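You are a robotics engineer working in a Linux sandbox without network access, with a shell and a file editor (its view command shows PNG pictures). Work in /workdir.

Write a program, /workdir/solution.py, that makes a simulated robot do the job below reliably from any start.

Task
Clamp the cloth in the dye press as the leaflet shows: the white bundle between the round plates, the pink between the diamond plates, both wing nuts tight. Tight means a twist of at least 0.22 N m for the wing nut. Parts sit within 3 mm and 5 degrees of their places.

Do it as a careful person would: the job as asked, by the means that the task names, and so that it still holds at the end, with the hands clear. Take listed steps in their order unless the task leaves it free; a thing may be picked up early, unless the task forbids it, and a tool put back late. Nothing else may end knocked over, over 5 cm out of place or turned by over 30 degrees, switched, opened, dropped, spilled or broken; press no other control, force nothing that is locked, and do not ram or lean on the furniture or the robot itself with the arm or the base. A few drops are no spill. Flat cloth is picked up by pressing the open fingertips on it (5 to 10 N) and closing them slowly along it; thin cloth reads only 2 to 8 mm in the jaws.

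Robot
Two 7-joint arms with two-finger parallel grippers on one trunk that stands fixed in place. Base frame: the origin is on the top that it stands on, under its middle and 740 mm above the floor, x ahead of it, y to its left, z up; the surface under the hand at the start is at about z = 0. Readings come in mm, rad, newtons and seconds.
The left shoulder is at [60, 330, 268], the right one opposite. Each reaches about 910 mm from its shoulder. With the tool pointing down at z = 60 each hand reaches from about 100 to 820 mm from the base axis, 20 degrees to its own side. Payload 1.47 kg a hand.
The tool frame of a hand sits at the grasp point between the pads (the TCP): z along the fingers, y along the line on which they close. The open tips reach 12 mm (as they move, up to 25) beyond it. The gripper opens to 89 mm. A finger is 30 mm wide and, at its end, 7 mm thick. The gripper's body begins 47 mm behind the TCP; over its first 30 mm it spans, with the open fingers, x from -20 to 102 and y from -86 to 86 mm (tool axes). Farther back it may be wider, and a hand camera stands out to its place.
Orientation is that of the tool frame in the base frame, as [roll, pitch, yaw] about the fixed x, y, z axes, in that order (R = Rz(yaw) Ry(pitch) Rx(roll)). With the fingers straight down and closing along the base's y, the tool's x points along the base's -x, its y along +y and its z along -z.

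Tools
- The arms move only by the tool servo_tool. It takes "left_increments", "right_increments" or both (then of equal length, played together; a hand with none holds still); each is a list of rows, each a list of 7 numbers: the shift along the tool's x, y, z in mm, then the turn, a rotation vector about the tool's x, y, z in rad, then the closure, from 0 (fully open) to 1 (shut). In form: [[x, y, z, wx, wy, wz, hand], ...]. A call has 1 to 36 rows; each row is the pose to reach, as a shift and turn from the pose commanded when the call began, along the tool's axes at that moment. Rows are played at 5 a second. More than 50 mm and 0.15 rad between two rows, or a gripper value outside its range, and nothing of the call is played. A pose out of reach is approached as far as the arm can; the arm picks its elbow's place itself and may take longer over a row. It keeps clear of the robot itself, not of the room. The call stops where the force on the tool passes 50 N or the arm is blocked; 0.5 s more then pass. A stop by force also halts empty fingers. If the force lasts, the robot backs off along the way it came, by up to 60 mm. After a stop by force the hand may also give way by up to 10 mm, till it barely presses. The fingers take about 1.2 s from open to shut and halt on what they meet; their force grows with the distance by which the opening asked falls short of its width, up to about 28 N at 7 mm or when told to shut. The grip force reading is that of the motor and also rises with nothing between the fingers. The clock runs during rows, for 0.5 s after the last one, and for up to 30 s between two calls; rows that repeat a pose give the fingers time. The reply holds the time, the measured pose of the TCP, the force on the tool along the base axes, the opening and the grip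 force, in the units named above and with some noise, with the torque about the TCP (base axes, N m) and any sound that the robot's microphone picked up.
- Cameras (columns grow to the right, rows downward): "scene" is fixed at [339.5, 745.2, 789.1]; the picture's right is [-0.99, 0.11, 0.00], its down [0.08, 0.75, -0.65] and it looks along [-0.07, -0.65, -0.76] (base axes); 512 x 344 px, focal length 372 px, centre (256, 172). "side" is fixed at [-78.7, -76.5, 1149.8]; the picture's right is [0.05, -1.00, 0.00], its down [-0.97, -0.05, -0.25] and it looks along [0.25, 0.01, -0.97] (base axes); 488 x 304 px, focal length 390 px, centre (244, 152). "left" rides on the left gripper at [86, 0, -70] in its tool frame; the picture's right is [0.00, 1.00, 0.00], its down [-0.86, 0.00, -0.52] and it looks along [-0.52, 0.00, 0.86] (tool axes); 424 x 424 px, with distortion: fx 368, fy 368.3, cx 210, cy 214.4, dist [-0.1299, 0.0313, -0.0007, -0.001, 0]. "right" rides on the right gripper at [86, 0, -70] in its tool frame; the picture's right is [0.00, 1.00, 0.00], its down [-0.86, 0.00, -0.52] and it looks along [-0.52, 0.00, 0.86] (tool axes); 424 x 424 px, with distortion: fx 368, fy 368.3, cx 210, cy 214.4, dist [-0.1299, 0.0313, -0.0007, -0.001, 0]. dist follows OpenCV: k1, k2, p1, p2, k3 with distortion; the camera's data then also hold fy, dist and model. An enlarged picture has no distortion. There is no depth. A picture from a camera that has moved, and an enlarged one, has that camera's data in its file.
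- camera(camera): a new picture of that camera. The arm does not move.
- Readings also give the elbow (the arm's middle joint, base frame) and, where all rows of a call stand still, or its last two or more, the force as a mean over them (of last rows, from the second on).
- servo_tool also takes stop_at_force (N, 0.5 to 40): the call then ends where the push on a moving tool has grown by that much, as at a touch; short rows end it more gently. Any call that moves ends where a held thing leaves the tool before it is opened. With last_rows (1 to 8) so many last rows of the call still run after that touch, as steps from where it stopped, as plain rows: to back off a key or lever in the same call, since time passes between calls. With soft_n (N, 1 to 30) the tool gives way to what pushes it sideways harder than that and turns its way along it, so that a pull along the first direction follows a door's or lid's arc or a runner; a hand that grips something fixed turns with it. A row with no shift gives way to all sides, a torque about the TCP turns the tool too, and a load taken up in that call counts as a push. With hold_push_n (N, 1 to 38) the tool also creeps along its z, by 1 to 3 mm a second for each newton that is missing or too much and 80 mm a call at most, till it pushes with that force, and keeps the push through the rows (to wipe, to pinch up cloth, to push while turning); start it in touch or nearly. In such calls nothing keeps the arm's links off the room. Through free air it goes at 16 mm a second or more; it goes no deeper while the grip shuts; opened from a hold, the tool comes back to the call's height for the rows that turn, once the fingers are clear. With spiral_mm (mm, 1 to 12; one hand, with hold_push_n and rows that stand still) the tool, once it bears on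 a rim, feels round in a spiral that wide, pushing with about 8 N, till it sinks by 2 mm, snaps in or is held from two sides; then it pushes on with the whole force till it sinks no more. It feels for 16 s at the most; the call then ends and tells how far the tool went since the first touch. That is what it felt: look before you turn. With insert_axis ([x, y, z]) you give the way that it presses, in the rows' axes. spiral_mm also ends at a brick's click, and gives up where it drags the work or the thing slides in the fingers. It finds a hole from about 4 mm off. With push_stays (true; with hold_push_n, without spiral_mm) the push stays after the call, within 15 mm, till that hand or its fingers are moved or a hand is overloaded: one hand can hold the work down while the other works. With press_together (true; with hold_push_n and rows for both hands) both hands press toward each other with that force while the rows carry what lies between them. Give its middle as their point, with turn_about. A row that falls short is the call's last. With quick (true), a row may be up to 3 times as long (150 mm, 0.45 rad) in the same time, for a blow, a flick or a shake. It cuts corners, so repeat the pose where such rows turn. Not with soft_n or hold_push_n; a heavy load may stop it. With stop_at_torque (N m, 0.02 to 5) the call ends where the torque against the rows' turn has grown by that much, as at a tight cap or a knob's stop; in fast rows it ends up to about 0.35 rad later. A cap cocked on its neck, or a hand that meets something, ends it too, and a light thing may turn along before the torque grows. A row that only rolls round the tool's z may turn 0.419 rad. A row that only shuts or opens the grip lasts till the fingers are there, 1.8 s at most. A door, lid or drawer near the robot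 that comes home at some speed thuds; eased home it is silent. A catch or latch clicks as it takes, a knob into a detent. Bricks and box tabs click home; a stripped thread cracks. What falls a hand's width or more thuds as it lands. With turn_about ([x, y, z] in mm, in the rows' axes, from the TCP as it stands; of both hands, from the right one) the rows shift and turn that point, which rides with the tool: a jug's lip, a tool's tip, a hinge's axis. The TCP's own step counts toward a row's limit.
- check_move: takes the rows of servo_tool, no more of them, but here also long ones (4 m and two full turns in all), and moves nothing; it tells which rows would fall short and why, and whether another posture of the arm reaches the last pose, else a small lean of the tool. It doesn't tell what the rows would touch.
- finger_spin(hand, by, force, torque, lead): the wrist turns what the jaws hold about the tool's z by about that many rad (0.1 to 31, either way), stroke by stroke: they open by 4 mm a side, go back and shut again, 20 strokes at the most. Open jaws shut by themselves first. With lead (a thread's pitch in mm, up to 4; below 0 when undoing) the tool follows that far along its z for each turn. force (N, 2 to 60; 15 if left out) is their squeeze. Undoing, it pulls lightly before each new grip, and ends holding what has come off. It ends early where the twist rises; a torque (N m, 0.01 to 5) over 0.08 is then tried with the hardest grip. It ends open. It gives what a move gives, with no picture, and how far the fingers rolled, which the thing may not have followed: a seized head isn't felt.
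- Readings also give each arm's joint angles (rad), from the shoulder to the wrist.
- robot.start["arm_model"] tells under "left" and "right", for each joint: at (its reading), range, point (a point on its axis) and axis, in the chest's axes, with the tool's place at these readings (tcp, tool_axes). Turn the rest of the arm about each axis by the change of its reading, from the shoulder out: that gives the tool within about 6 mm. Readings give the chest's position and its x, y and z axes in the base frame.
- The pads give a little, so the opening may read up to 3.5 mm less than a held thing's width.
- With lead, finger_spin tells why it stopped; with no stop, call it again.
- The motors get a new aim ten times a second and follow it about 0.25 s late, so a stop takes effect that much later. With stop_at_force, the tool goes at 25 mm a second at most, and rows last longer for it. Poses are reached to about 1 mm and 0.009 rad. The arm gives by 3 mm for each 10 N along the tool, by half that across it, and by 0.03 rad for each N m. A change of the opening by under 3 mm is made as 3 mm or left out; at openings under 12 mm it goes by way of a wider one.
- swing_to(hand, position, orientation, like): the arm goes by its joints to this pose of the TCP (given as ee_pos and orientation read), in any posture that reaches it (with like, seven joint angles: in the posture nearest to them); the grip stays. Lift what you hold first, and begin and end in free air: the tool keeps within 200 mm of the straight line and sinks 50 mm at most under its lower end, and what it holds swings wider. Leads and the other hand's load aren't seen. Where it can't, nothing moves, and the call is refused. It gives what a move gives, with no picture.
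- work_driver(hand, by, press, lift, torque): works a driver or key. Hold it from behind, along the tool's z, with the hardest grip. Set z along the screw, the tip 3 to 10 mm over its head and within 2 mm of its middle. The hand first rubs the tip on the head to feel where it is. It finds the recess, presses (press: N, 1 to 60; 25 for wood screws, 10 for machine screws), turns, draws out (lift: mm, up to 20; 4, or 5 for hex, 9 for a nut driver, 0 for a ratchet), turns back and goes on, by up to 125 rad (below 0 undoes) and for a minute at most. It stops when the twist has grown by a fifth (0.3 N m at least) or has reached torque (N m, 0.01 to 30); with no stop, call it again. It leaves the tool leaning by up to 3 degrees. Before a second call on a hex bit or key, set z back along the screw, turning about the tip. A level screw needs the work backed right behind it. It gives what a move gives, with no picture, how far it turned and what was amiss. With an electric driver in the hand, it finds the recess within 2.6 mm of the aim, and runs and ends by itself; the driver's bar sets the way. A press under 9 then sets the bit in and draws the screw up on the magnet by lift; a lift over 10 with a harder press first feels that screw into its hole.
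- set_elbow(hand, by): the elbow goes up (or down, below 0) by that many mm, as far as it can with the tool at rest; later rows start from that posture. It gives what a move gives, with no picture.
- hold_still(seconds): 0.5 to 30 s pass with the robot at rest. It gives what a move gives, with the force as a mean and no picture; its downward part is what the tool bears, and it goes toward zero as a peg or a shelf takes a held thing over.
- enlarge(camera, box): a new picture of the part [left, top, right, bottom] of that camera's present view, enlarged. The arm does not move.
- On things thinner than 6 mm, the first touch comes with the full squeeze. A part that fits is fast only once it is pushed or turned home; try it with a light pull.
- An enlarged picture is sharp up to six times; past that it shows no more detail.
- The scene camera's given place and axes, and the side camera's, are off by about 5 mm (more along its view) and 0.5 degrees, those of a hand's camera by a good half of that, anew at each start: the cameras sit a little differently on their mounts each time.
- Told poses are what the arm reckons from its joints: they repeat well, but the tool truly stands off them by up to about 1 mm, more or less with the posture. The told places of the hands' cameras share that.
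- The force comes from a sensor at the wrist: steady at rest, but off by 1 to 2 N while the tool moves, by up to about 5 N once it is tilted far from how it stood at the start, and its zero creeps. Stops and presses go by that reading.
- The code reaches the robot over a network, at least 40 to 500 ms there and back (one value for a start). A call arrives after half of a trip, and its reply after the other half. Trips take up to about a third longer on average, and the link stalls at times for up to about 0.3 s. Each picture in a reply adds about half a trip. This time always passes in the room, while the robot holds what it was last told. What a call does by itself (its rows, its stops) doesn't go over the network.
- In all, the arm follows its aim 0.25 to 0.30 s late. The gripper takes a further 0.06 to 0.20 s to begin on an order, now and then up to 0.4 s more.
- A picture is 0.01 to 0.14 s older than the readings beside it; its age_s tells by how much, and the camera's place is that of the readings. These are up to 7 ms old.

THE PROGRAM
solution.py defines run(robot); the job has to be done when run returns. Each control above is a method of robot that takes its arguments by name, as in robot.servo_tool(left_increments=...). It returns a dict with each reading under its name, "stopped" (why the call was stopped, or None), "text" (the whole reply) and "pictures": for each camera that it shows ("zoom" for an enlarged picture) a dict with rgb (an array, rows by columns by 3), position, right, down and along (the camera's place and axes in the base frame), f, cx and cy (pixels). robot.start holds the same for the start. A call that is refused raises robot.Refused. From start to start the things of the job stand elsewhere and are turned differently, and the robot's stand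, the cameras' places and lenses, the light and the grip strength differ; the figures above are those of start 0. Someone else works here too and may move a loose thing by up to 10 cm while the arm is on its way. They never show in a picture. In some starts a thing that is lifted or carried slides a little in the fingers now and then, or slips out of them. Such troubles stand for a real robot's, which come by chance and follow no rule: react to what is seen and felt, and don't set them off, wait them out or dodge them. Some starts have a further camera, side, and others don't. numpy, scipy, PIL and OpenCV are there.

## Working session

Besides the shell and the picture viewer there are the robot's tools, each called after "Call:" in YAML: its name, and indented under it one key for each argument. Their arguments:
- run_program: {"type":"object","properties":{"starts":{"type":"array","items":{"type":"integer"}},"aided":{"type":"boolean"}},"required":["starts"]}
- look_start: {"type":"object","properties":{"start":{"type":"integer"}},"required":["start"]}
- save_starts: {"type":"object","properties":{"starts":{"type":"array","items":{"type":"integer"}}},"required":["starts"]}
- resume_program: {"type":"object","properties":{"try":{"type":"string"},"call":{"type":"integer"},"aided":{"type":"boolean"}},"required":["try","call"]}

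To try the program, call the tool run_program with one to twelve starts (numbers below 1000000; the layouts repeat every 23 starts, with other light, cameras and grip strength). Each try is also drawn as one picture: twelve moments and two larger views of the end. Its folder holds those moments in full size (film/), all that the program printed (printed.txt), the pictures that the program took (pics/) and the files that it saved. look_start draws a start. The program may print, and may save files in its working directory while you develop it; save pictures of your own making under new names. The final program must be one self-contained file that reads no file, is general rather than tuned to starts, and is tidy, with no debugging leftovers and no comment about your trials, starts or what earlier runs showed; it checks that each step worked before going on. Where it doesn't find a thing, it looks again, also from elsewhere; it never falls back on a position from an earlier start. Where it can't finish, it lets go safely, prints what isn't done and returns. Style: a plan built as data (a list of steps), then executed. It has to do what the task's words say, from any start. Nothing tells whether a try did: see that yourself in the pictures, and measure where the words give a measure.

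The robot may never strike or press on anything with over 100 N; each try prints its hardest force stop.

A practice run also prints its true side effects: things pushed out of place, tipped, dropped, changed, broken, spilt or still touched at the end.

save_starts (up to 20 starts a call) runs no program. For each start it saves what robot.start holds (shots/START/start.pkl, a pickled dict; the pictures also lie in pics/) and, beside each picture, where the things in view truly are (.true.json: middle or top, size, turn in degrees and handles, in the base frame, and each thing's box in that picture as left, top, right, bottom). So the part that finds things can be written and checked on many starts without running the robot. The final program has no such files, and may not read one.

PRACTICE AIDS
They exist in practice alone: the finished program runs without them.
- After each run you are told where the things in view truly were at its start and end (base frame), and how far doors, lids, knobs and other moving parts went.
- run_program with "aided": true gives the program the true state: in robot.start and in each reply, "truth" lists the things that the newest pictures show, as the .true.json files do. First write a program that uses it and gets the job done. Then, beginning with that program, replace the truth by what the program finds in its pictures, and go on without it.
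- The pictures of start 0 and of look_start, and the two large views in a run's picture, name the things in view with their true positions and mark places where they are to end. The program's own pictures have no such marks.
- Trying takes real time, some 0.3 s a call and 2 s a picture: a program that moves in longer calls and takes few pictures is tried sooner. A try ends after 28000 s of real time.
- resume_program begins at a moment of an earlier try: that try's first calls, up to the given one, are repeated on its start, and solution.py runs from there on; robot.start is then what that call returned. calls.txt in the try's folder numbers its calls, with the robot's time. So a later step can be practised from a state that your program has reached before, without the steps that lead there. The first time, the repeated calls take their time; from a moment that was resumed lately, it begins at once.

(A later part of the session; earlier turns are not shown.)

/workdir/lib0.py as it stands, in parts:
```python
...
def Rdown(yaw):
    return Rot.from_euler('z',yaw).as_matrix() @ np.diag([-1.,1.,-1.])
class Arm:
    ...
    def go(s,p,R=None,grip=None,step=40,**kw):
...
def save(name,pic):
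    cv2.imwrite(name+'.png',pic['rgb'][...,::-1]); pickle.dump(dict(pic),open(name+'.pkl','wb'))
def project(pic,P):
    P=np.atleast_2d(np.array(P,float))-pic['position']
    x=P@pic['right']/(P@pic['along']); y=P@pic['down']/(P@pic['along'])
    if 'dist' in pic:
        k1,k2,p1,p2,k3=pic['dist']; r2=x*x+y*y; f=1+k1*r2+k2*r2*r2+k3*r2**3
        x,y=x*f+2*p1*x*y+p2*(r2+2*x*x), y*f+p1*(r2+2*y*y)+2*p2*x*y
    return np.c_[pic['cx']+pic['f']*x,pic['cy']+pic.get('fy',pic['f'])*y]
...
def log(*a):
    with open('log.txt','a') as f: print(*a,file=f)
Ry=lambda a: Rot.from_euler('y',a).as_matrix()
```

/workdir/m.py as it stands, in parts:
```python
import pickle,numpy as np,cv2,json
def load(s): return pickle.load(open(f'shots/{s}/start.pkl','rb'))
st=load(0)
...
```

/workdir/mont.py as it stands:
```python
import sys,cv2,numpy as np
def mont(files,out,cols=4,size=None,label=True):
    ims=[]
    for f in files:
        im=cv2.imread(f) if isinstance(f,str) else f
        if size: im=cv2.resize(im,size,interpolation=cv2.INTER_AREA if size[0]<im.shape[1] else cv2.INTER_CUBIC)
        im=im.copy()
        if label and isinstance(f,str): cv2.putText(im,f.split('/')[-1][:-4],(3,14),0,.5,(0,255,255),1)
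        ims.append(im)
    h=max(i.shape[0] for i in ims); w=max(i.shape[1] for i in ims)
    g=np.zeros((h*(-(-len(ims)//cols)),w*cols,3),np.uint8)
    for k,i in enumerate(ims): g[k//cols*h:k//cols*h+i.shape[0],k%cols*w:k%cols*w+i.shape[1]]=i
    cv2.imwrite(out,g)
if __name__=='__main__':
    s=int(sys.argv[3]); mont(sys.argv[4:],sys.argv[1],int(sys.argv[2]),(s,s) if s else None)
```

```bash
cd /workdir; cat lib0.py > solution.py; cat >> solution.py <<'E'
def run(robot):
    L=Arm(robot,'left');R=Arm(robot,'right')
    R.go([300,-450,300])
    def st(tag):
        r=robot.hold_still(seconds=0.5); log(tag,*[r['left_'+k] for k in('ee_pos','orientation','ft_force','moment','finger_gap','finger_force')]); return r
    def shot(n): save(n,robot.enlarge(camera='left',box=[110,200,310,400])['pictures']['zoom'])
    y=np.radians(13+180)
    L.go([312,123,200],Rdown(-1.5)); L.go([312,123,200],Rdown(y),grip=.65); L.go([312,123,45]); L.go([312,123,27],step=6)
    st('pre'); L.go([312,123,27],grip=1); st('grip'); L.go([312,123,165]); st('up'); shot('n0')
    L.go([226.7,140.2,165],Rdown(4.2)); L.go([226.7,140.2,150]); st('over'); shot('n1')
    L.go([226.7,140.2,130],step=1,stop_at_force=3); st('touch'); shot('n2')
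    for k in range(6):
        r=robot.servo_tool(left_increments=[[0,0,0,0,0,.13*i,1] for i in range(1,5)],hold_push_n=4)
        log('turn',*[r['left_'+k] for k in('ee_pos','orientation','ft_force','moment','finger_gap')],r['stopped'])
    log(r['text'])
    shot('n3')
    r=robot.servo_tool(left_increments=[[0,0,-.5*i,0,0,0,1] for i in range(1,9)],stop_at_force=8); log(r['stopped']); st('pull')
    r=robot.servo_tool(left_increments=[[0,0,0,0,0,0,1]]*5,hold_push_n=2); st('back')
    for k in range(3):
        r=robot.finger_spin(hand='left',by=12.56,force=15,torque=.3,lead=1.25); log(r['text'].split('right_ee')[0],r['text'].split('chest axes')[1]); shot('s%d'%k)
    try:
        r=robot.servo_tool(left_increments=[[0,0,-40,0,0,0,0],[10,0,-60,0,0,.4,0]]); log('roll+shift ok')
    except robot.Refused as e: log(e)
E
```

```text
(no output)
```

Call:
run_program:
  starts: [7]
  aided: true

```text
start 7: the program ran to its end; ended at 245 s after 36 calls; force stops 0; side effects: none; picture: runs/007_start7/film.png
truly, at the start (base frame, mm): dye press base middle [222.0, 207.0, 59.0], turned 94.0 degrees; round plate middle [198.0, 415.0, 5.0], turned -102.0 degrees; white cloth bundle middle [352.0, 595.0, 9.0], turned -89.0 degrees; round plate middle [321.0, 420.0, 5.0], turned -90.0 degrees; diamond plate middle [127.0, -24.0, 5.0], turned -81.0 degrees; pink cloth bundle middle [185.0, -190.0, 9.0], turned 169.0 degrees; diamond plate middle [280.0, -3.0, 5.0], turned -79.0 degrees; clamp bar middle [410.0, -8.0, 6.0], turned 87.0 degrees; thick washer middle [446.0, 348.0, 4.0], turned -84.0 degrees; thick washer middle [406.0, 212.0, 4.0], turned 118.0 degrees; wing nut middle [300.0, 284.0, 8.0], turned 100.0 degrees; wing nut middle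 [312.0, 123.0, 10.0], turned 13.0 degrees; leaflet middle [588.0, 153.0, 133.0], turned -94.0 degrees; sealed dye tub middle [515.0, 580.0, 42.0], turned -101.0 degrees; sealed dye tub middle [515.0, -180.0, 42.0], turned -74.0 degrees; sealed dye tub middle [355.0, 750.0, 42.0], turned -110.0 degrees
truly, at the end (base frame, mm): dye press base middle [222.0, 207.0, 59.0], turned 93.0 degrees; round plate middle [198.0, 415.0, 5.0], turned -102.0 degrees; white cloth bundle middle [352.0, 595.0, 9.0], turned -89.0 degrees; round plate middle [321.0, 420.0, 5.0], turned -90.0 degrees; diamond plate middle [127.0, -24.0, 5.0], turned -81.0 degrees; pink cloth bundle middle [185.0, -190.0, 9.0], turned 169.0 degrees; diamond plate middle [280.0, -3.0, 5.0], turned -79.0 degrees; clamp bar middle [410.0, -8.0, 6.0], turned 87.0 degrees; thick washer middle [446.0, 348.0, 4.0], turned -84.0 degrees; thick washer middle [406.0, 212.0, 4.0], turned 118.0 degrees; wing nut middle [300.0, 284.0, 8.0], turned 100.0 degrees; wing nut middle [226.0, 139.0, 118.0], turned -1.0 degrees; sealed dye tub middle [355.0, -350.0, 42.0], turned -83.0 degrees; leaflet middle [588.0, 153.0, 133.0], turned -94.0 degrees; sealed dye tub middle [605.0, -350.0, 42.0], turned -65.0 degrees; sealed dye tub middle [515.0, -180.0, 42.0], turned -74.0 degrees
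```

```bash
cd /workdir/runs/007_start7 && cut -c1-250 log.txt | grep -v "^right_\|^chest"; python3 ../../mont.py ../../my/a.png 4 360 n?.png s?.png
```

```text
go right [ 300 -450  300] -> [299.9, -450.4, 298.9] [0.553, -1.009, -0.63, 2.416, -0.522, 1.625, -2.99] [0.1, 0.3, -0.1] 88.9 None [6.283, -1.047]
go left [312 123 200] -> [311.7, 123.0, 200.3] [0.068, -0.553, 0.564, 2.555, 0.325, 1.091, 2.047] [-0.2, 0.1, 0.0] 88.9 None [6.283, -1.571]
go left [312 123 200] -> [312.0, 122.8, 200.2] [0.342, -0.487, 0.319, 2.56, 0.169, 1.056, 0.77] [0.2, 0.1, 0.2] 31.2 None [5.061, -2.967]
go left [312 123  45] -> [311.4, 122.5, 45.4] [0.29, -0.087, 0.415, 2.758, 0.079, 0.471, 0.862] [0.0, 0.2, 0.0] 31.2 None [3.84, -2.269]
go left [312 123  27] -> [311.7, 122.8, 27.6] [0.276, -0.016, 0.415, 2.763, 0.016, 0.396, 0.906] [0.1, 0.2, 0.1] 31.2 None [3.84, -2.094]
pre [311.6, 122.7, 27.7] [-3.14, 0.002, 0.229] [-0.1, 0.1, 0.0] [0.0, -0.01, 0.0] 31.2 0.2
go left [312 123  27] -> [311.6, 122.7, 27.7] [0.276, -0.016, 0.415, 2.765, 0.017, 0.394, 0.906] [0.0, -0.1, 0.2] 16.0 None [3.84, -2.094]
grip [311.6, 122.7, 27.7] [-3.14, 0.002, 0.229] [0.0, 0.2, 0.1] [-0.01, 0.01, 0.0] 16.0 27.7
go left [312 123 165] -> [311.5, 123.2, 165.0] [0.325, -0.438, 0.354, 2.628, 0.183, 0.937, 0.768] [0.1, -0.1, -0.1] 16.0 None [4.887, -2.967]
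up [311.7, 123.3, 165.3] [-3.138, 0.002, 0.229] [0.0, 0.1, -0.2] [-0.01, 0.0, 0.0] 16.0 27.7
go left [226.7 140.2 165. ] -> [226.7, 140.8, 164.6] [0.337, -0.82, 0.499, 2.826, 0.401, 1.108, 1.562] [0.1, 0.2, -0.1] 16.0 None [6.109, -2.094]
go left [226.7 140.2 150. ] -> [226.9, 140.3, 150.1] [0.34, -0.792, 0.518, 2.854, 0.417, 1.052, 1.56] [-0.1, 0.0, 0.1] 16.0 None [5.934, -2.094]
over [226.9, 140.3, 150.3] [-3.138, 0.0, 1.056] [-0.1, 0.0, 0.0] [0.0, -0.01, -0.01] 16.0 27.4
go left [226.7 140.2 130. ] -> [227.1, 139.8, 143.3] [0.344, -0.78, 0.527, 2.869, 0.429, 1.021, 1.559] [1.1, -1.3, -0.6] 16.0 stopped in row 10 (left hand): the force on the tool changed by as much as was asked; the commanded pose now lies on the row
touch [227.1, 139.9, 143.8] [3.14, 0.0, 1.056] [0.1, -0.3, -0.1] [0.03, -0.01, 0.0] 16.0 27.8
turn [226.8, 139.5, 137.8] [-3.141, 0.002, 0.536] [0.1, -2.3, -0.3] [0.04, 0.01, -0.01] 16.0 None
turn [227.0, 139.5, 137.8] [3.142, 0.003, 0.023] [-4.2, -1.2, 5.0] [0.01, 0.07, 0.03] 16.0 None
turn [226.9, 139.5, 137.6] [3.138, 0.0, -0.501] [-2.4, -3.1, 4.2] [0.01, 0.05, 0.03] 16.0 None
turn [226.8, 139.5, 137.5] [3.138, -0.005, -1.023] [-2.0, -3.3, 3.7] [0.02, 0.06, 0.03] 16.0 None
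turn [226.8, 139.5, 137.4] [3.142, -0.005, -1.538] [-2.0, -4.3, 1.5] [-0.03, -0.04, 0.02] 16.0 None
turn [226.8, 139.5, 137.3] [-3.139, -0.007, -2.063] [-1.6, -4.8, 1.8] [-0.04, 0.06, 0.03] 16.0 None
clock: 42.3
left_ee_pos: [226.8, 139.5, 137.3]
left_orientation: [-3.139, -0.007, -2.063]
left_ft_force: [-1.6, -4.8, 1.8]
left_moment: [-0.04, 0.06, 0.03]
left_finger_gap: 16.0
left_finger_force: 27.3
left_joint angles: [0.958, -0.684, -0.12, 2.899, -0.089, 0.922, -1.145]
left_elbow: [-17.9, 452.2, 528.0]
left joints allow a turn about the tool's z of: [2.793, -5.236]
None
pull [226.3, 140.0, 138.2] [-3.14, -0.005, -2.065] [1.1, -3.2, -4.3] [-0.15, 0.0, -0.04] 16.0 27.9
back [226.9, 139.5, 137.1] [-3.14, -0.005, -2.063] [1.8, -2.3, 1.8] [0.02, 0.08, -0.02] 16.0 28.0
clock: 112.2
left_ee_pos: [225.9, 139.6, 135.3]
left_orientation: [3.136, 0.007, -2.068]
left_ft_force: [0.0, -0.1, -0.1]
left_mean force: [0.2, 0.12, -0.12]
left_moment: [0.01, 0.0, 0.0]
left_finger_gap: 25.1
left_finger_force: 0.1
left_joint angles: [1.101, -0.686, -0.262, 2.892, -0.211, 0.937, -1.045]
left_elbow: [6.1, 467.0, 527.0]
 : [[1.0, 0.0, 0.0], [0.0, 1.0, 0.0], [0.0, 0.0, 1.0]]
fingers rolled: 12.566
strokes: 8
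clock: 179.8
left_ee_pos: [225.6, 139.4, 133.2]
left_orientation: [3.136, 0.011, -2.533]
left_ft_force: [-0.4, -0.3, 0.3]
left_mean force: [-0.43, -0.2, 0.18]
left_moment: [0.05, -0.06, -0.01]
left_finger_gap: 43.3
left_finger_force: 0.2
left_joint angles: [1.079, -0.681, -0.236, 2.897, -0.197, 0.925, -1.517]
left_elbow: [3.0, 462.9, 528.1]
 : [[1.0, 0.0, 0.0], [0.0, 1.0, 0.0], [0.0, 0.0, 1.0]]
fingers rolled: 9.896
strokes: 8
clock: 244.0
left_ee_pos: [225.4, 139.2, 130.5]
left_orientation: [-3.141, -0.005, 0.322]
left_ft_force: [-0.3, -0.1, 0.0]
left_mean force: [-0.35, -0.06, -0.15]
left_moment: [0.02, -0.04, 0.0]
left_finger_gap: 43.3
left_finger_force: 0.0
left_joint angles: [0.518, -0.703, 0.375, 2.904, 0.295, 0.925, 0.951]
left_elbow: [-82.2, 388.9, 523.1]
 : [[1.0, 0.0, 0.0], [0.0, 1.0, 0.0], [0.0, 0.0, 1.0]]
fingers rolled: 7.784
strokes: 5
row 2 steps farther than a row can; nothing moved
```

View /workdir/my/a.png

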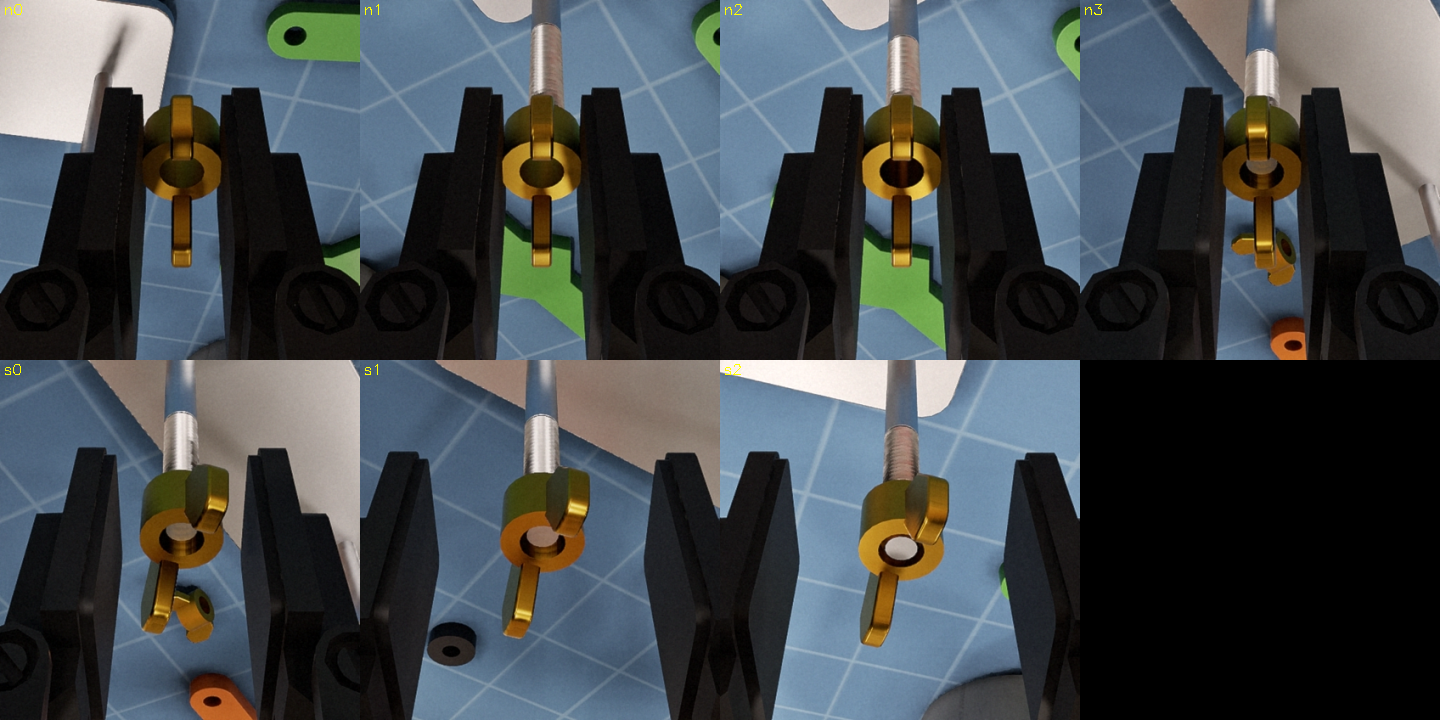

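```bash
cd /workdir
cat > col.py <<'E'
from meas import *
import json,glob
import matplotlib; matplotlib.use('Agg'); import matplotlib.pyplot as plt
S={}
mats=[]
for s in range(40):
    st=pickle.load(open(f'shots/{s}/start.pkl','rb'))
    for cam,pic in st['pictures'].items():
        rgb=cv2.GaussianBlur(pic['rgb'].astype(np.float32),(0,0),.7)+8; l=np.log(rgb)
        F=np.dstack([l[...,0]-l[...,1],l[...,2]-l[...,1],l.mean(2)])
        m=(F[...,1]-F[...,0]>.22)&(F[...,1]>.05)&(F[...,0]<-.05)&(F[...,2]>4)
        if m.sum()<3000: print(s,cam,'little mat',m.sum()); continue
        ref=np.median(F[m],0); mats.append((cam in('left','right'),*ref))
        if cam in('left','right'):
            S.setdefault('mat',[]).extend((F[m]-ref)[::700])
        for t in json.load(open(f'shots/{s}/pics/000_{cam}.true.json'))['things']:
            if 'box' not in t or t['name'] in('leaflet','sealed dye tub'): continue
            if cam not in('left','right') and t['name'] in('wing nut','thick washer','clamp bar'): continue
            c=np.array(t['centre']); a=np.radians(t['yaw']); u=np.array([np.cos(a),np.sin(a),0])
            c[2]={'dye press base':11,'wing nut':11}.get(t['name'],t['foot_top_z'][1])
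            ks={'thick washer':[-8,8],'wing nut':[-6,6]}.get(t['name'],[-30,-15,0,15,30])
            for (x,y) in project(pic,[c+k*u for k in ks]).astype(int):
                b=t['box']
                if b[0]<x<b[2]-1 and b[1]<y<b[3]-1: S.setdefault(t['name'],[]).append(F[y,x]-ref)
fig,ax=plt.subplots(1,3,figsize=(18,7))
col={'mat':'b','round plate':'orange','diamond plate':'g','pink cloth bundle':'m','white cloth bundle':'c','clamp bar':'brown','thick washer':'k','wing nut':'y','dye press base':'gray'}
for k,v in S.items():
    v=np.array(v); ax[0].scatter(v[:,0],v[:,1],s=4,c=col[k]); ax[1].scatter(v[:,0]-v[:,1],v[:,2],s=4,c=col[k]); print(k,len(v),np.round(np.median(v,0),2))
m=np.array(mats); ax[2].scatter(m[:,1],m[:,2],c=m[:,0]); [a.grid() for a in ax]; print(np.percentile(m[:,1:],[0,50,100],axis=0))
plt.tight_layout(); plt.savefig('my/a.png',dpi=85)
E
python3 col.py
```

```text
Traceback (most recent call last):
  File "/workdir/col.py", line 3, in <module>
    import matplotlib; matplotlib.use('Agg'); import matplotlib.pyplot as plt
    ^^^^^^^^^^^^^^^^^
ModuleNotFoundError: No module named 'matplotlib'
```

View /workdir/my/a.png

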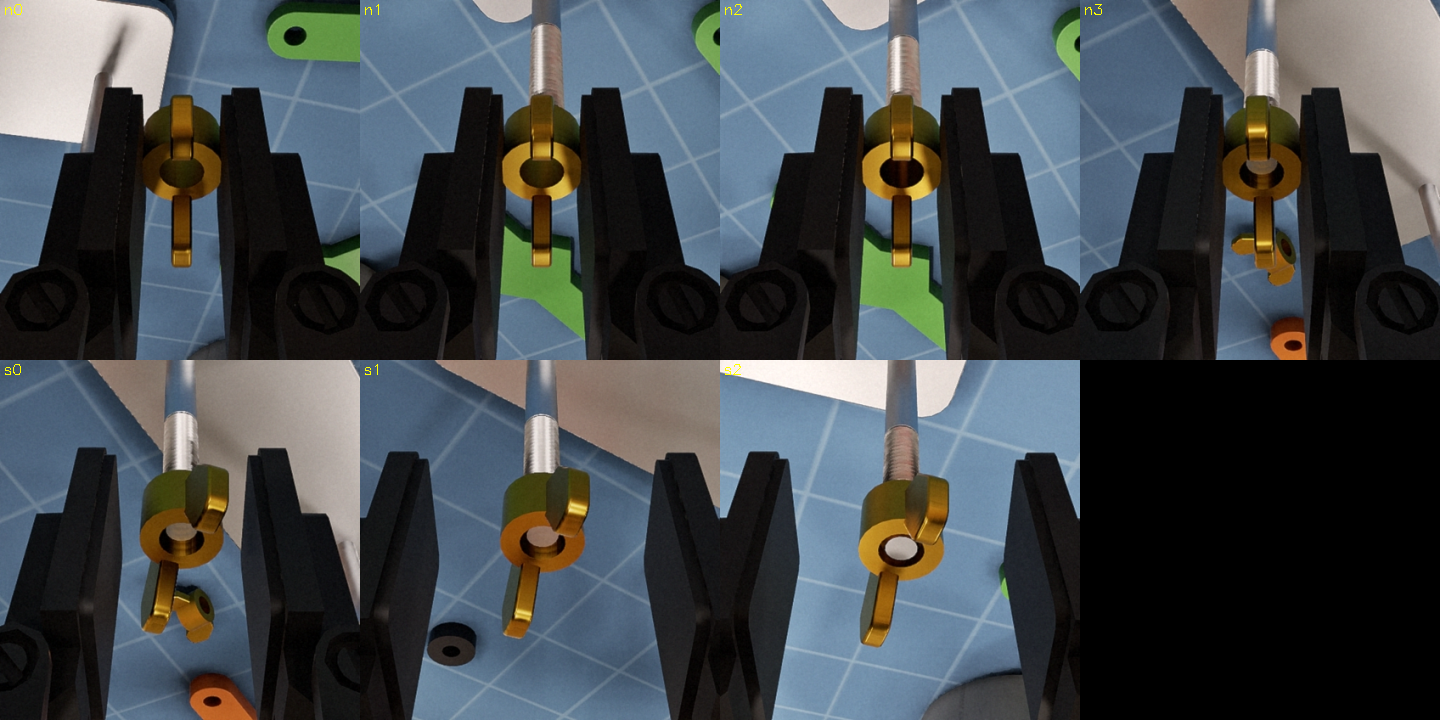

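```bash
cd /workdir && cat >> mont.py <<'E'
def scatter(sets,xr,yr,n=600,step=.25):
    im=np.full((n,n,3),255,np.uint8); X=lambda x:int((x-xr[0])/(xr[1]-xr[0])*n); Y=lambda y:int(n-(y-yr[0])/(yr[1]-yr[0])*n)
    for t in np.arange(-4,4,step):
        cv2.line(im,(X(t),0),(X(t),n),(220,)*3); cv2.line(im,(0,Y(t)),(n,Y(t)),(220,)*3)
        cv2.putText(im,'%g'%t,(X(t),n-3),0,.33,0); cv2.putText(im,'%g'%t,(0,Y(t)),0,.33,0)
    for x,y,c in sets:
        for a,b in zip(x,y): cv2.circle(im,(X(a),Y(b)),1,c,-1)
    return im
E
python3 - <<'E'
s=open('/workdir/col.py').read()
s=s.replace("import matplotlib; matplotlib.use('Agg'); import matplotlib.pyplot as plt","from mont import scatter")
s=s[:s.index('fig,ax')]+'''
col={'mat':(255,0,0),'round plate':(0,140,255),'diamond plate':(0,180,0),'pink cloth bundle':(255,0,255),'white cloth bundle':(255,255,0),'clamp bar':(20,40,120),'thick washer':(0,0,0),'wing nut':(0,210,210),'dye press base':(130,)*3}
S={k:np.array(v) for k,v in S.items()}
for k,v in S.items(): print(k,len(v),np.round(np.median(v,0),2))
m=np.array(mats); print(np.percentile(m[:,1:],[0,5,50,95,100],axis=0))
mont([scatter([(v[:,0],v[:,1],col[k]) for k,v in S.items()],(-.75,1.75),(-2.5,.5)),scatter([(v[:,0]-v[:,1],v[:,2],col[k]) for k,v in S.items()],(-.5,3),(-2,1.25))],'my/a.png',2)
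'''
open('/workdir/col.py','w').write(s)
E
python3 col.py
```

```text
Traceback (most recent call last):
  File "/workdir/col.py", line 24, in <module>
    if b[0]<x<b[2]-1 and b[1]<y<b[3]-1: S.setdefault(t['name'],[]).append(F[y,x]-ref)
                                                                          ~^^^^^
IndexError: index 431 is out of bounds for axis 1 with size 424
```

View /workdir/my/a.png

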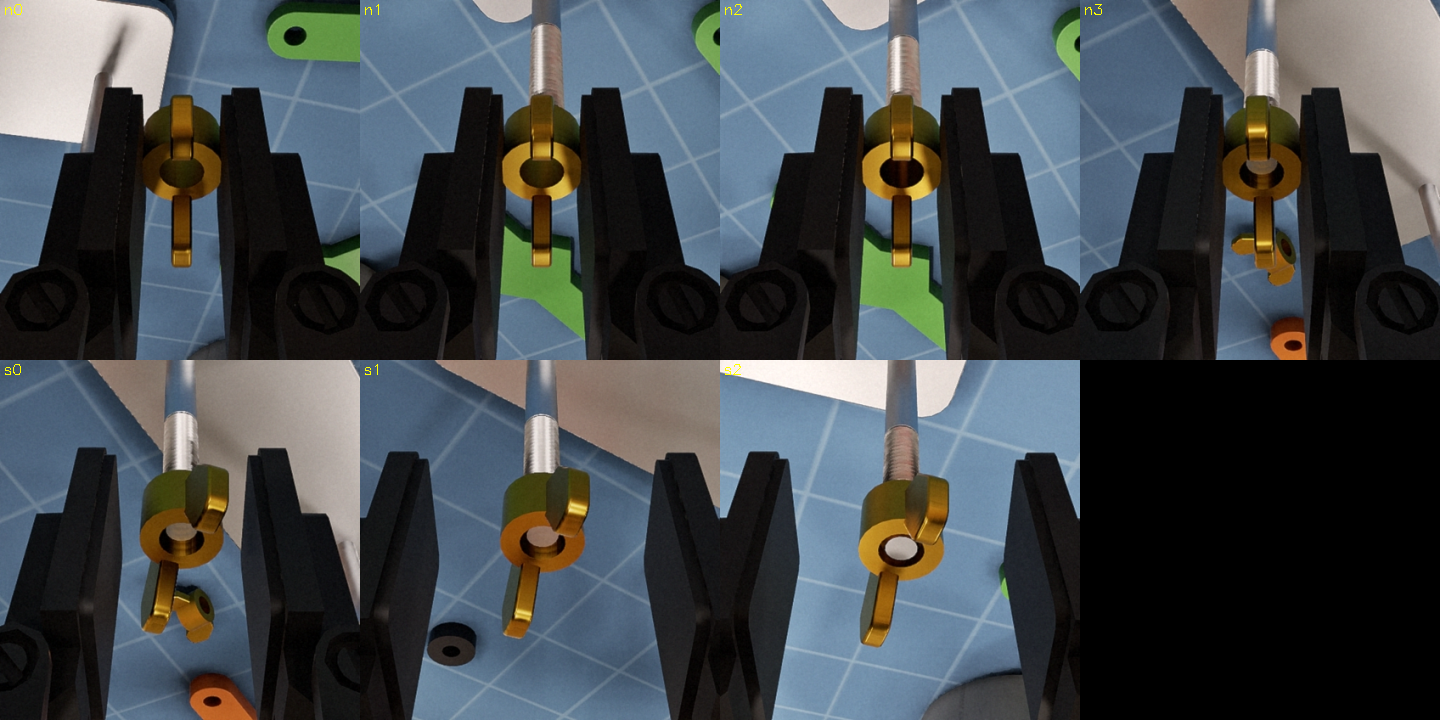

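```bash
cd /workdir && rm my/a.png; sed -i 's/if b\[0\]<x<b\[2\]-1 and b\[1\]<y<b\[3\]-1:/if max(b[0],0)<x<min(b[2],F.shape[1])-1 and max(b[1],0)<y<min(b[3],F.shape[0])-1:/' col.py && python3 col.py
```

```text
13 right little mat 48
dye press base 405 [ 0.3  -0.23  0.16]
round plate 837 [ 0.71 -1.04  0.03]
white cloth bundle 394 [ 0.29 -0.23  0.51]
diamond plate 842 [-0.2  -0.95 -0.08]
pink cloth bundle 351 [ 0.78 -0.03  0.25]
mat 9479 [ 0.  0. -0.]
clamp bar 213 [ 0.68 -0.54 -0.67]
thick washer 110 [ 0.31 -0.19 -1.04]
wing nut 138 [ 0.58 -1.15 -0.65]
[[-0.38094234  0.09960437  4.46263123]
 [-0.32832899  0.12436755  4.6669148 ]
 [-0.27178097  0.18779755  4.8339653 ]
 [-0.20248833  0.24997535  4.97939067]
 [-0.13986611  0.27551031  5.13697195]]
```

View /workdir/my/a.png

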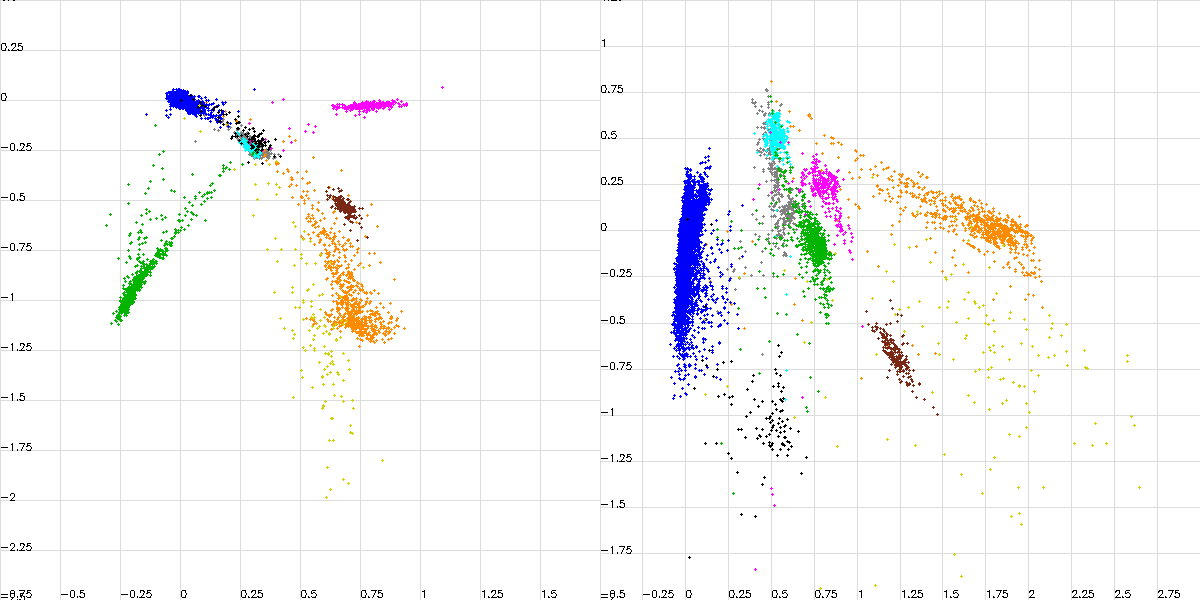

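```bash
mkdir -p /workdir/src && cd /workdir && cat > src/a_head.py <<'E'
"""Clamp two cloth bundles in the dye press, in the order of the leaflet.

Lengths are in mm, angles in rad. A part's pose is a 4x4 matrix with its origin in the middle of the
part's underside and x along its length. A hand's pose is [x, y, z, yaw, tilt]: yaw is the heading of
its camera, and tilt turns it about the line on which the jaws close, lifting the camera's side.
"""
from dataclasses import dataclass
from itertools import islice, product

import cv2
import numpy as np
from scipy import ndimage
from scipy.optimize import least_squares
from scipy.spatial.transform import Rotation

PI = np.pi

# The press and its surroundings
BASE_TOP = 11.0
STUD_TOP = 118.0
STUD_OFFSET = 67.0
THREAD_START = 110.0
THREAD_PITCH = 1.25
TIGHT_TORQUE = 0.22
MAT_SQUARE = 50.0
LEAFLET_SIZE = (193.0, 420.0, 265.0)
CLUTTER_HEIGHT = 86.0

# The robot
SHOULDERS = {"left": np.array([60.0, 330.0, 268.0]), "right": np.array([60.0, -330.0, 268.0])}
CAMERA_PLACE = (86.0, 0.0, -70.0)
FULL_GAP = 88.9
PAD_HALF_WIDTH = 15.5
TRAVEL_HEIGHT = 168.0


class Trouble(Exception):
    """A move or a check went wrong; the step may be tried again."""


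# ---------------------------------------------------------------------------------------- geometry

def shift(x=0.0, y=0.0, z=0.0):
    matrix = np.eye(4)
    matrix[:3, 3] = x, y, z
    return matrix


def turn(axis, angle):
    i, j = {"x": (1, 2), "y": (2, 0), "z": (0, 1)}[axis]
    matrix = np.eye(4)
    matrix[i, i] = matrix[j, j] = np.cos(angle)
    matrix[j, i], matrix[i, j] = np.sin(angle), -np.sin(angle)
    return matrix


def flat_pose(x, y, yaw, z=0.0):
    return shift(x, y, z) @ turn("z", yaw)


def apply(matrix, points):
    return np.asarray(points, float) @ matrix[:3, :3].T + matrix[:3, 3]


def heading(matrix):
    return np.arctan2(matrix[1, 0], matrix[0, 0])


def wrap(value, period=2 * PI):
    return (value + period / 2) % period - period / 2


def distance(a, b):
    """Distance between two points as seen from above."""
    return float(np.hypot(a[0] - b[0], a[1] - b[1]))


def hand_frame(pose):
    return flat_pose(pose[0], pose[1], pose[3], pose[2]) @ turn("y", PI + pose[4])


def hand_pose(frame):
    return np.array([*frame[:3, 3], np.arctan2(-frame[0, 1], frame[1, 1]), np.arctan2(frame[2, 0], -frame[2, 2])])


def moved(pose, ahead=0.0, left=0.0, up=0.0, yaw=0.0):
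    """A hand's pose shifted along and across its heading and upward, and turned."""
    c, s = np.cos(pose[3]), np.sin(pose[3])
    return pose + np.array([ahead * c - left * s, ahead * s + left * c, up, yaw, 0.0])


def at_height(pose, z):
    return moved(pose, up=z - pose[2])


def backed_off(pose, by):
    """A hand's pose drawn back along its fingers."""
    return moved(pose, ahead=by * np.sin(pose[4]), up=by * np.cos(pose[4]))


def tip_reach(gap):
    """How far the fingertips reach beyond the TCP at this opening."""
    return float(np.sqrt(54.7 ** 2 - (gap / 2 - 9.3) ** 2) - 29.6)


def box_points(xs, ys, zs, spacing=1000.0):
    axes = [np.linspace(low, high, int(np.ceil(abs(high - low) / spacing)) + 1) for low, high in (xs, ys, zs)]
    return np.stack(np.meshgrid(*axes), -1).reshape(-1, 3)


def finger_points(gap, side, spacing=1000.0):
    tip, inner = tip_reach(gap), gap / 2
    pad = box_points((-16, 16), (inner, inner + 8), (tip - 42, tip), spacing)
    rib = box_points((-14, 14), (inner, inner + 16), (tip - 56, tip - 9), spacing)
    return np.vstack([pad, rib]) * [1, side, 1]


def arc(radius, start=0.0, end=360.0, x=0.0, y=0.0):
    angles = np.radians(np.linspace(start, end, int(abs(end - start) / 12) + 2))
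    return np.c_[x + radius * np.cos(angles), y + radius * np.sin(angles)]


def both_halves(half):
    return np.vstack([half, -half])


def rounded_rectangle(length, width, radius):
    x, y = length / 2 - radius, width / 2 - radius
    return both_halves(np.vstack([arc(radius, -90, 0, x, -y), arc(radius, 0, 90, x, y)]))


class Shape:
    """A solid made of prisms, each given as (outlines, bottom, top, pose)."""

    def __init__(self, spacing, *prisms):
        self.faces, walls, points, tangents = [], [], [], []
        for outlines, bottom, top, pose in prisms:
            lower, upper = ([apply(pose, np.c_[o, np.full(len(o), z)]) for o in outlines] for z in (bottom, top))
            self.faces += [lower, upper]
            walls += [np.stack([a, np.roll(a, -1, 0), np.roll(b, -1, 0), b], 1) for a, b in zip(lower, upper)]
            for loop in lower + upper:
                sides = np.roll(loop, -1, 0) - loop
                lengths = np.linalg.norm(sides, axis=1)
                ends = np.cumsum(lengths)
                along = np.arange(spacing / 2, ends[-1], spacing)
                side = np.searchsorted(ends, along)
                tangents.append(sides[side] / lengths[side, None])
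                points.append(loop[side] + tangents[-1] * (along - ends[side] + lengths[side])[:, None])
        self.walls, self.points, self.tangents = np.vstack(walls), np.vstack(points), np.vstack(tangents)

    def silhouette(self, project, size):
        """The pixels that the solid covers; project takes its points to pixels."""
        def fixed_point(points):
            pixels = np.clip(project(points.reshape(-1, 3)), -4000, 4000)
            return np.round(pixels * 16).astype(np.int32).reshape(*points.shape[:-1], 2)

        mask = np.zeros(size, np.uint8)
        for face in self.faces:
            cv2.fillPoly(mask, [fixed_point(loop) for loop in face], 1, shift=4)
        for wall in fixed_point(self.walls):
            cv2.fillConvexPoly(mask, wall, 1, shift=4)
        return mask


def slab(spacing, height, *outlines):
    return Shape(spacing, (outlines, 0.0, height, np.eye(4)))


# ------------------------------------------------------------------------------------------- parts

@dataclass(frozen=True, eq=False)
class Kind:
    name: str
    colour: str
    shape: Shape
    length: float
    width: float
    height: float
    holes: int
    pivot: float = 0.0      # height at which a small part is held to stand it up from its side


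STUD_HOLES = arc(4.75, x=STUD_OFFSET), arc(4.75, x=-STUD_OFFSET)
PLATE_END = arc(12, -90, 90, STUD_OFFSET)
ROUND_OUTLINE = both_halves(np.vstack([PLATE_END, arc(26, 27.5, 152.5)]))
DIAMOND_OUTLINE = both_halves(np.vstack([PLATE_END, [(17, 12), (0, 27), (-17, 12)]]))
WING = np.array([(7, 3), (14, 5.5), (19.3, 12.6), (18, 19), (16.5, 20), (12.4, 20), (10.6, 19), (6.5, 11.8)])
NUT_SHAPE = Shape(0.8, ((arc(7.8), arc(4.1)), 0, 12, np.eye(4)), ((WING, WING * [-1, 1]), -2, 2, turn("x", PI / 2)))
BUNDLE_SHAPE = slab(2, 18, rounded_rectangle(88, 54, 2))
BASE_SHAPE = Shape(3, ((rounded_rectangle(190, 80, 10),), BASE_TOP - 0.5, BASE_TOP, np.eye(4)))

BASE = Kind("dye press base", "pale", BASE_SHAPE, 190, 80, BASE_TOP, 0)
ROUND = Kind("round plate", "orange", slab(1.5, 9, ROUND_OUTLINE, *STUD_HOLES), 158, 52, 9, 2)
DIAMOND = Kind("diamond plate", "green", slab(1.5, 9, DIAMOND_OUTLINE, *STUD_HOLES), 158, 54, 9, 2)
WHITE = Kind("white bundle", "pale", BUNDLE_SHAPE, 88, 54, 18, 0)
PINK = Kind("pink bundle", "pink", BUNDLE_SHAPE, 88, 54, 18, 0)
BAR = Kind("clamp bar", "brown", slab(1.5, 12, rounded_rectangle(170, 32, 6), *STUD_HOLES), 170, 32, 12, 2)
WASHER = Kind("washer", "black", slab(0.8, 8, arc(12), arc(4.6)), 24, 24, 8, 1, pivot=4.0)
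NUT = Kind("wing nut", "brass", NUT_SHAPE, 39, 16, 20, 1, pivot=13.5)


def on_its_side(kind, roll=0.0):
    """The pose of a small part that lies on its side with its pivot above the origin."""
    return shift(z=kind.width / 2) @ turn("x", PI / 2) @ turn("z", roll) @ shift(z=-kind.pivot)


@dataclass(eq=False)
class Thing:
    kind: Kind
    pose: np.ndarray
    score: float = 1.0

    @property
    def middle(self):
        return apply(self.pose, [0, 0, self.kind.height / 2])

    @property
    def upright(self):
        return self.pose[2, 2] > 0.7


E
cat > src/b_vision.py <<'E'
# ------------------------------------------------------------------------------------------ seeing

def sample(image, pixels, outside=0.0):
    """Interpolated values of an image at an (n, m, 2) array of pixels."""
    return cv2.remap(image, pixels.astype(np.float32), None, cv2.INTER_LINEAR,
                     borderMode=cv2.BORDER_CONSTANT, borderValue=outside)


def disc(radius):
    size = 2 * int(round(radius)) + 1
    return cv2.getStructuringElement(cv2.MORPH_ELLIPSE, (size, size))


def camera_frame(picture):
    frame = shift(*picture["position"])
    axes = np.column_stack([picture["right"], picture["down"], picture["along"]])
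    frame[:3, :3] = Rotation.from_matrix(axes).as_matrix()
    return frame


def nudged(pose, change, axes=np.eye(3)):
    """A pose shifted by change[:3] and turned about its origin by change[3:], along the given axes."""
    result = pose.copy()
    result[:3, :3] = Rotation.from_rotvec(axes @ change[3:6]).as_matrix() @ pose[:3, :3]
    result[:3, 3] += axes @ change[:3]
    return result


class Camera:
    """Where a camera sits on its carrier, and how the blue mat looks to it."""

    def __init__(self, mount):
        self.told_mount = self.mount = mount
        self.mat_colours = []
        self.grid_sightings = []

    def mat_colour(self, tones):
        blue = (tones[..., 1] - tones[..., 0] > 0.22) & (tones[..., 1] > 0.05) & (tones[..., 2] > 4.0)
        if blue.mean() > 0.2:
            self.mat_colours.append(np.median(tones[blue], axis=0))
            return np.r_[np.median(self.mat_colours, axis=0)[:2], self.mat_colours[-1][2]]
        return np.median(self.mat_colours or [(-0.27, 0.19, 4.8)], axis=0)

    def calibrate(self, view):
        """Refine the mount so that the mat's lines make one square grid in all views so far."""
        pixels = view.grid_pixels()
        if len(pixels) < 300:
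            return
        self.grid_sightings.append((view.carrier, view.rays(pixels[::len(pixels) // 500 + 1])))
        if len(self.grid_sightings) < 3:
            return

        def mount(x):
            return nudged(self.told_mount, x[:6] * [1, 1, 1, 0.002, 0.002, 0.002])

        def on_mat(x):
            points = [hit_plane(carrier @ mount(x), rays, 0.0) for carrier, rays in self.grid_sightings]
            return apply(flat_pose(x[6], x[7], x[8] * 0.002), np.vstack(points))[:, :2]

        def misfit(x):
            off = wrap(on_mat(x), MAT_SQUARE)
            return np.r_[np.where(abs(off[:, 0]) < abs(off[:, 1]), off[:, 0], off[:, 1]), 0.05 * x[:6]]

        x = np.zeros(9)
        x[6:8] = -np.angle(np.exp(2j * PI * on_mat(x) / MAT_SQUARE).mean(0)) * MAT_SQUARE / (2 * PI)
        for scale in (3.0, 0.5):
            x = least_squares(misfit, x, loss="cauchy", f_scale=scale, max_nfev=40).x
        log('calib', len(self.grid_sightings), np.round(x, 2), np.median(abs(misfit(x))))  #D
        if np.median(abs(misfit(x))) < 0.8:
            self.mount = mount(x)


def hit_plane(frame, rays, z):
    directions = rays @ frame[:3, :3].T
    return frame[:3, 3] + directions * ((z - frame[2, 3]) / np.minimum(directions[:, 2:], -1e-3))


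class View:
    """A picture, the camera's place when it was taken, and its pixels sorted by colour."""

    def __init__(self, picture, camera, carrier=np.eye(4), gap=None):
        self.camera, self.carrier = camera, carrier
        self.focal = np.array([picture["f"], picture.get("fy", picture["f"])], float)
        self.centre = np.array([picture["cx"], picture["cy"]], float) - 0.5
        self.lens = np.array(picture.get("dist", np.zeros(5)), float)
        self.rgb = cv2.GaussianBlur(np.asarray(picture["rgb"], np.float32), (0, 0), 0.8)
        self.size = self.rgb.shape[:2]
        self.hidden = np.zeros(self.size, np.uint8)
        if gap is not None:
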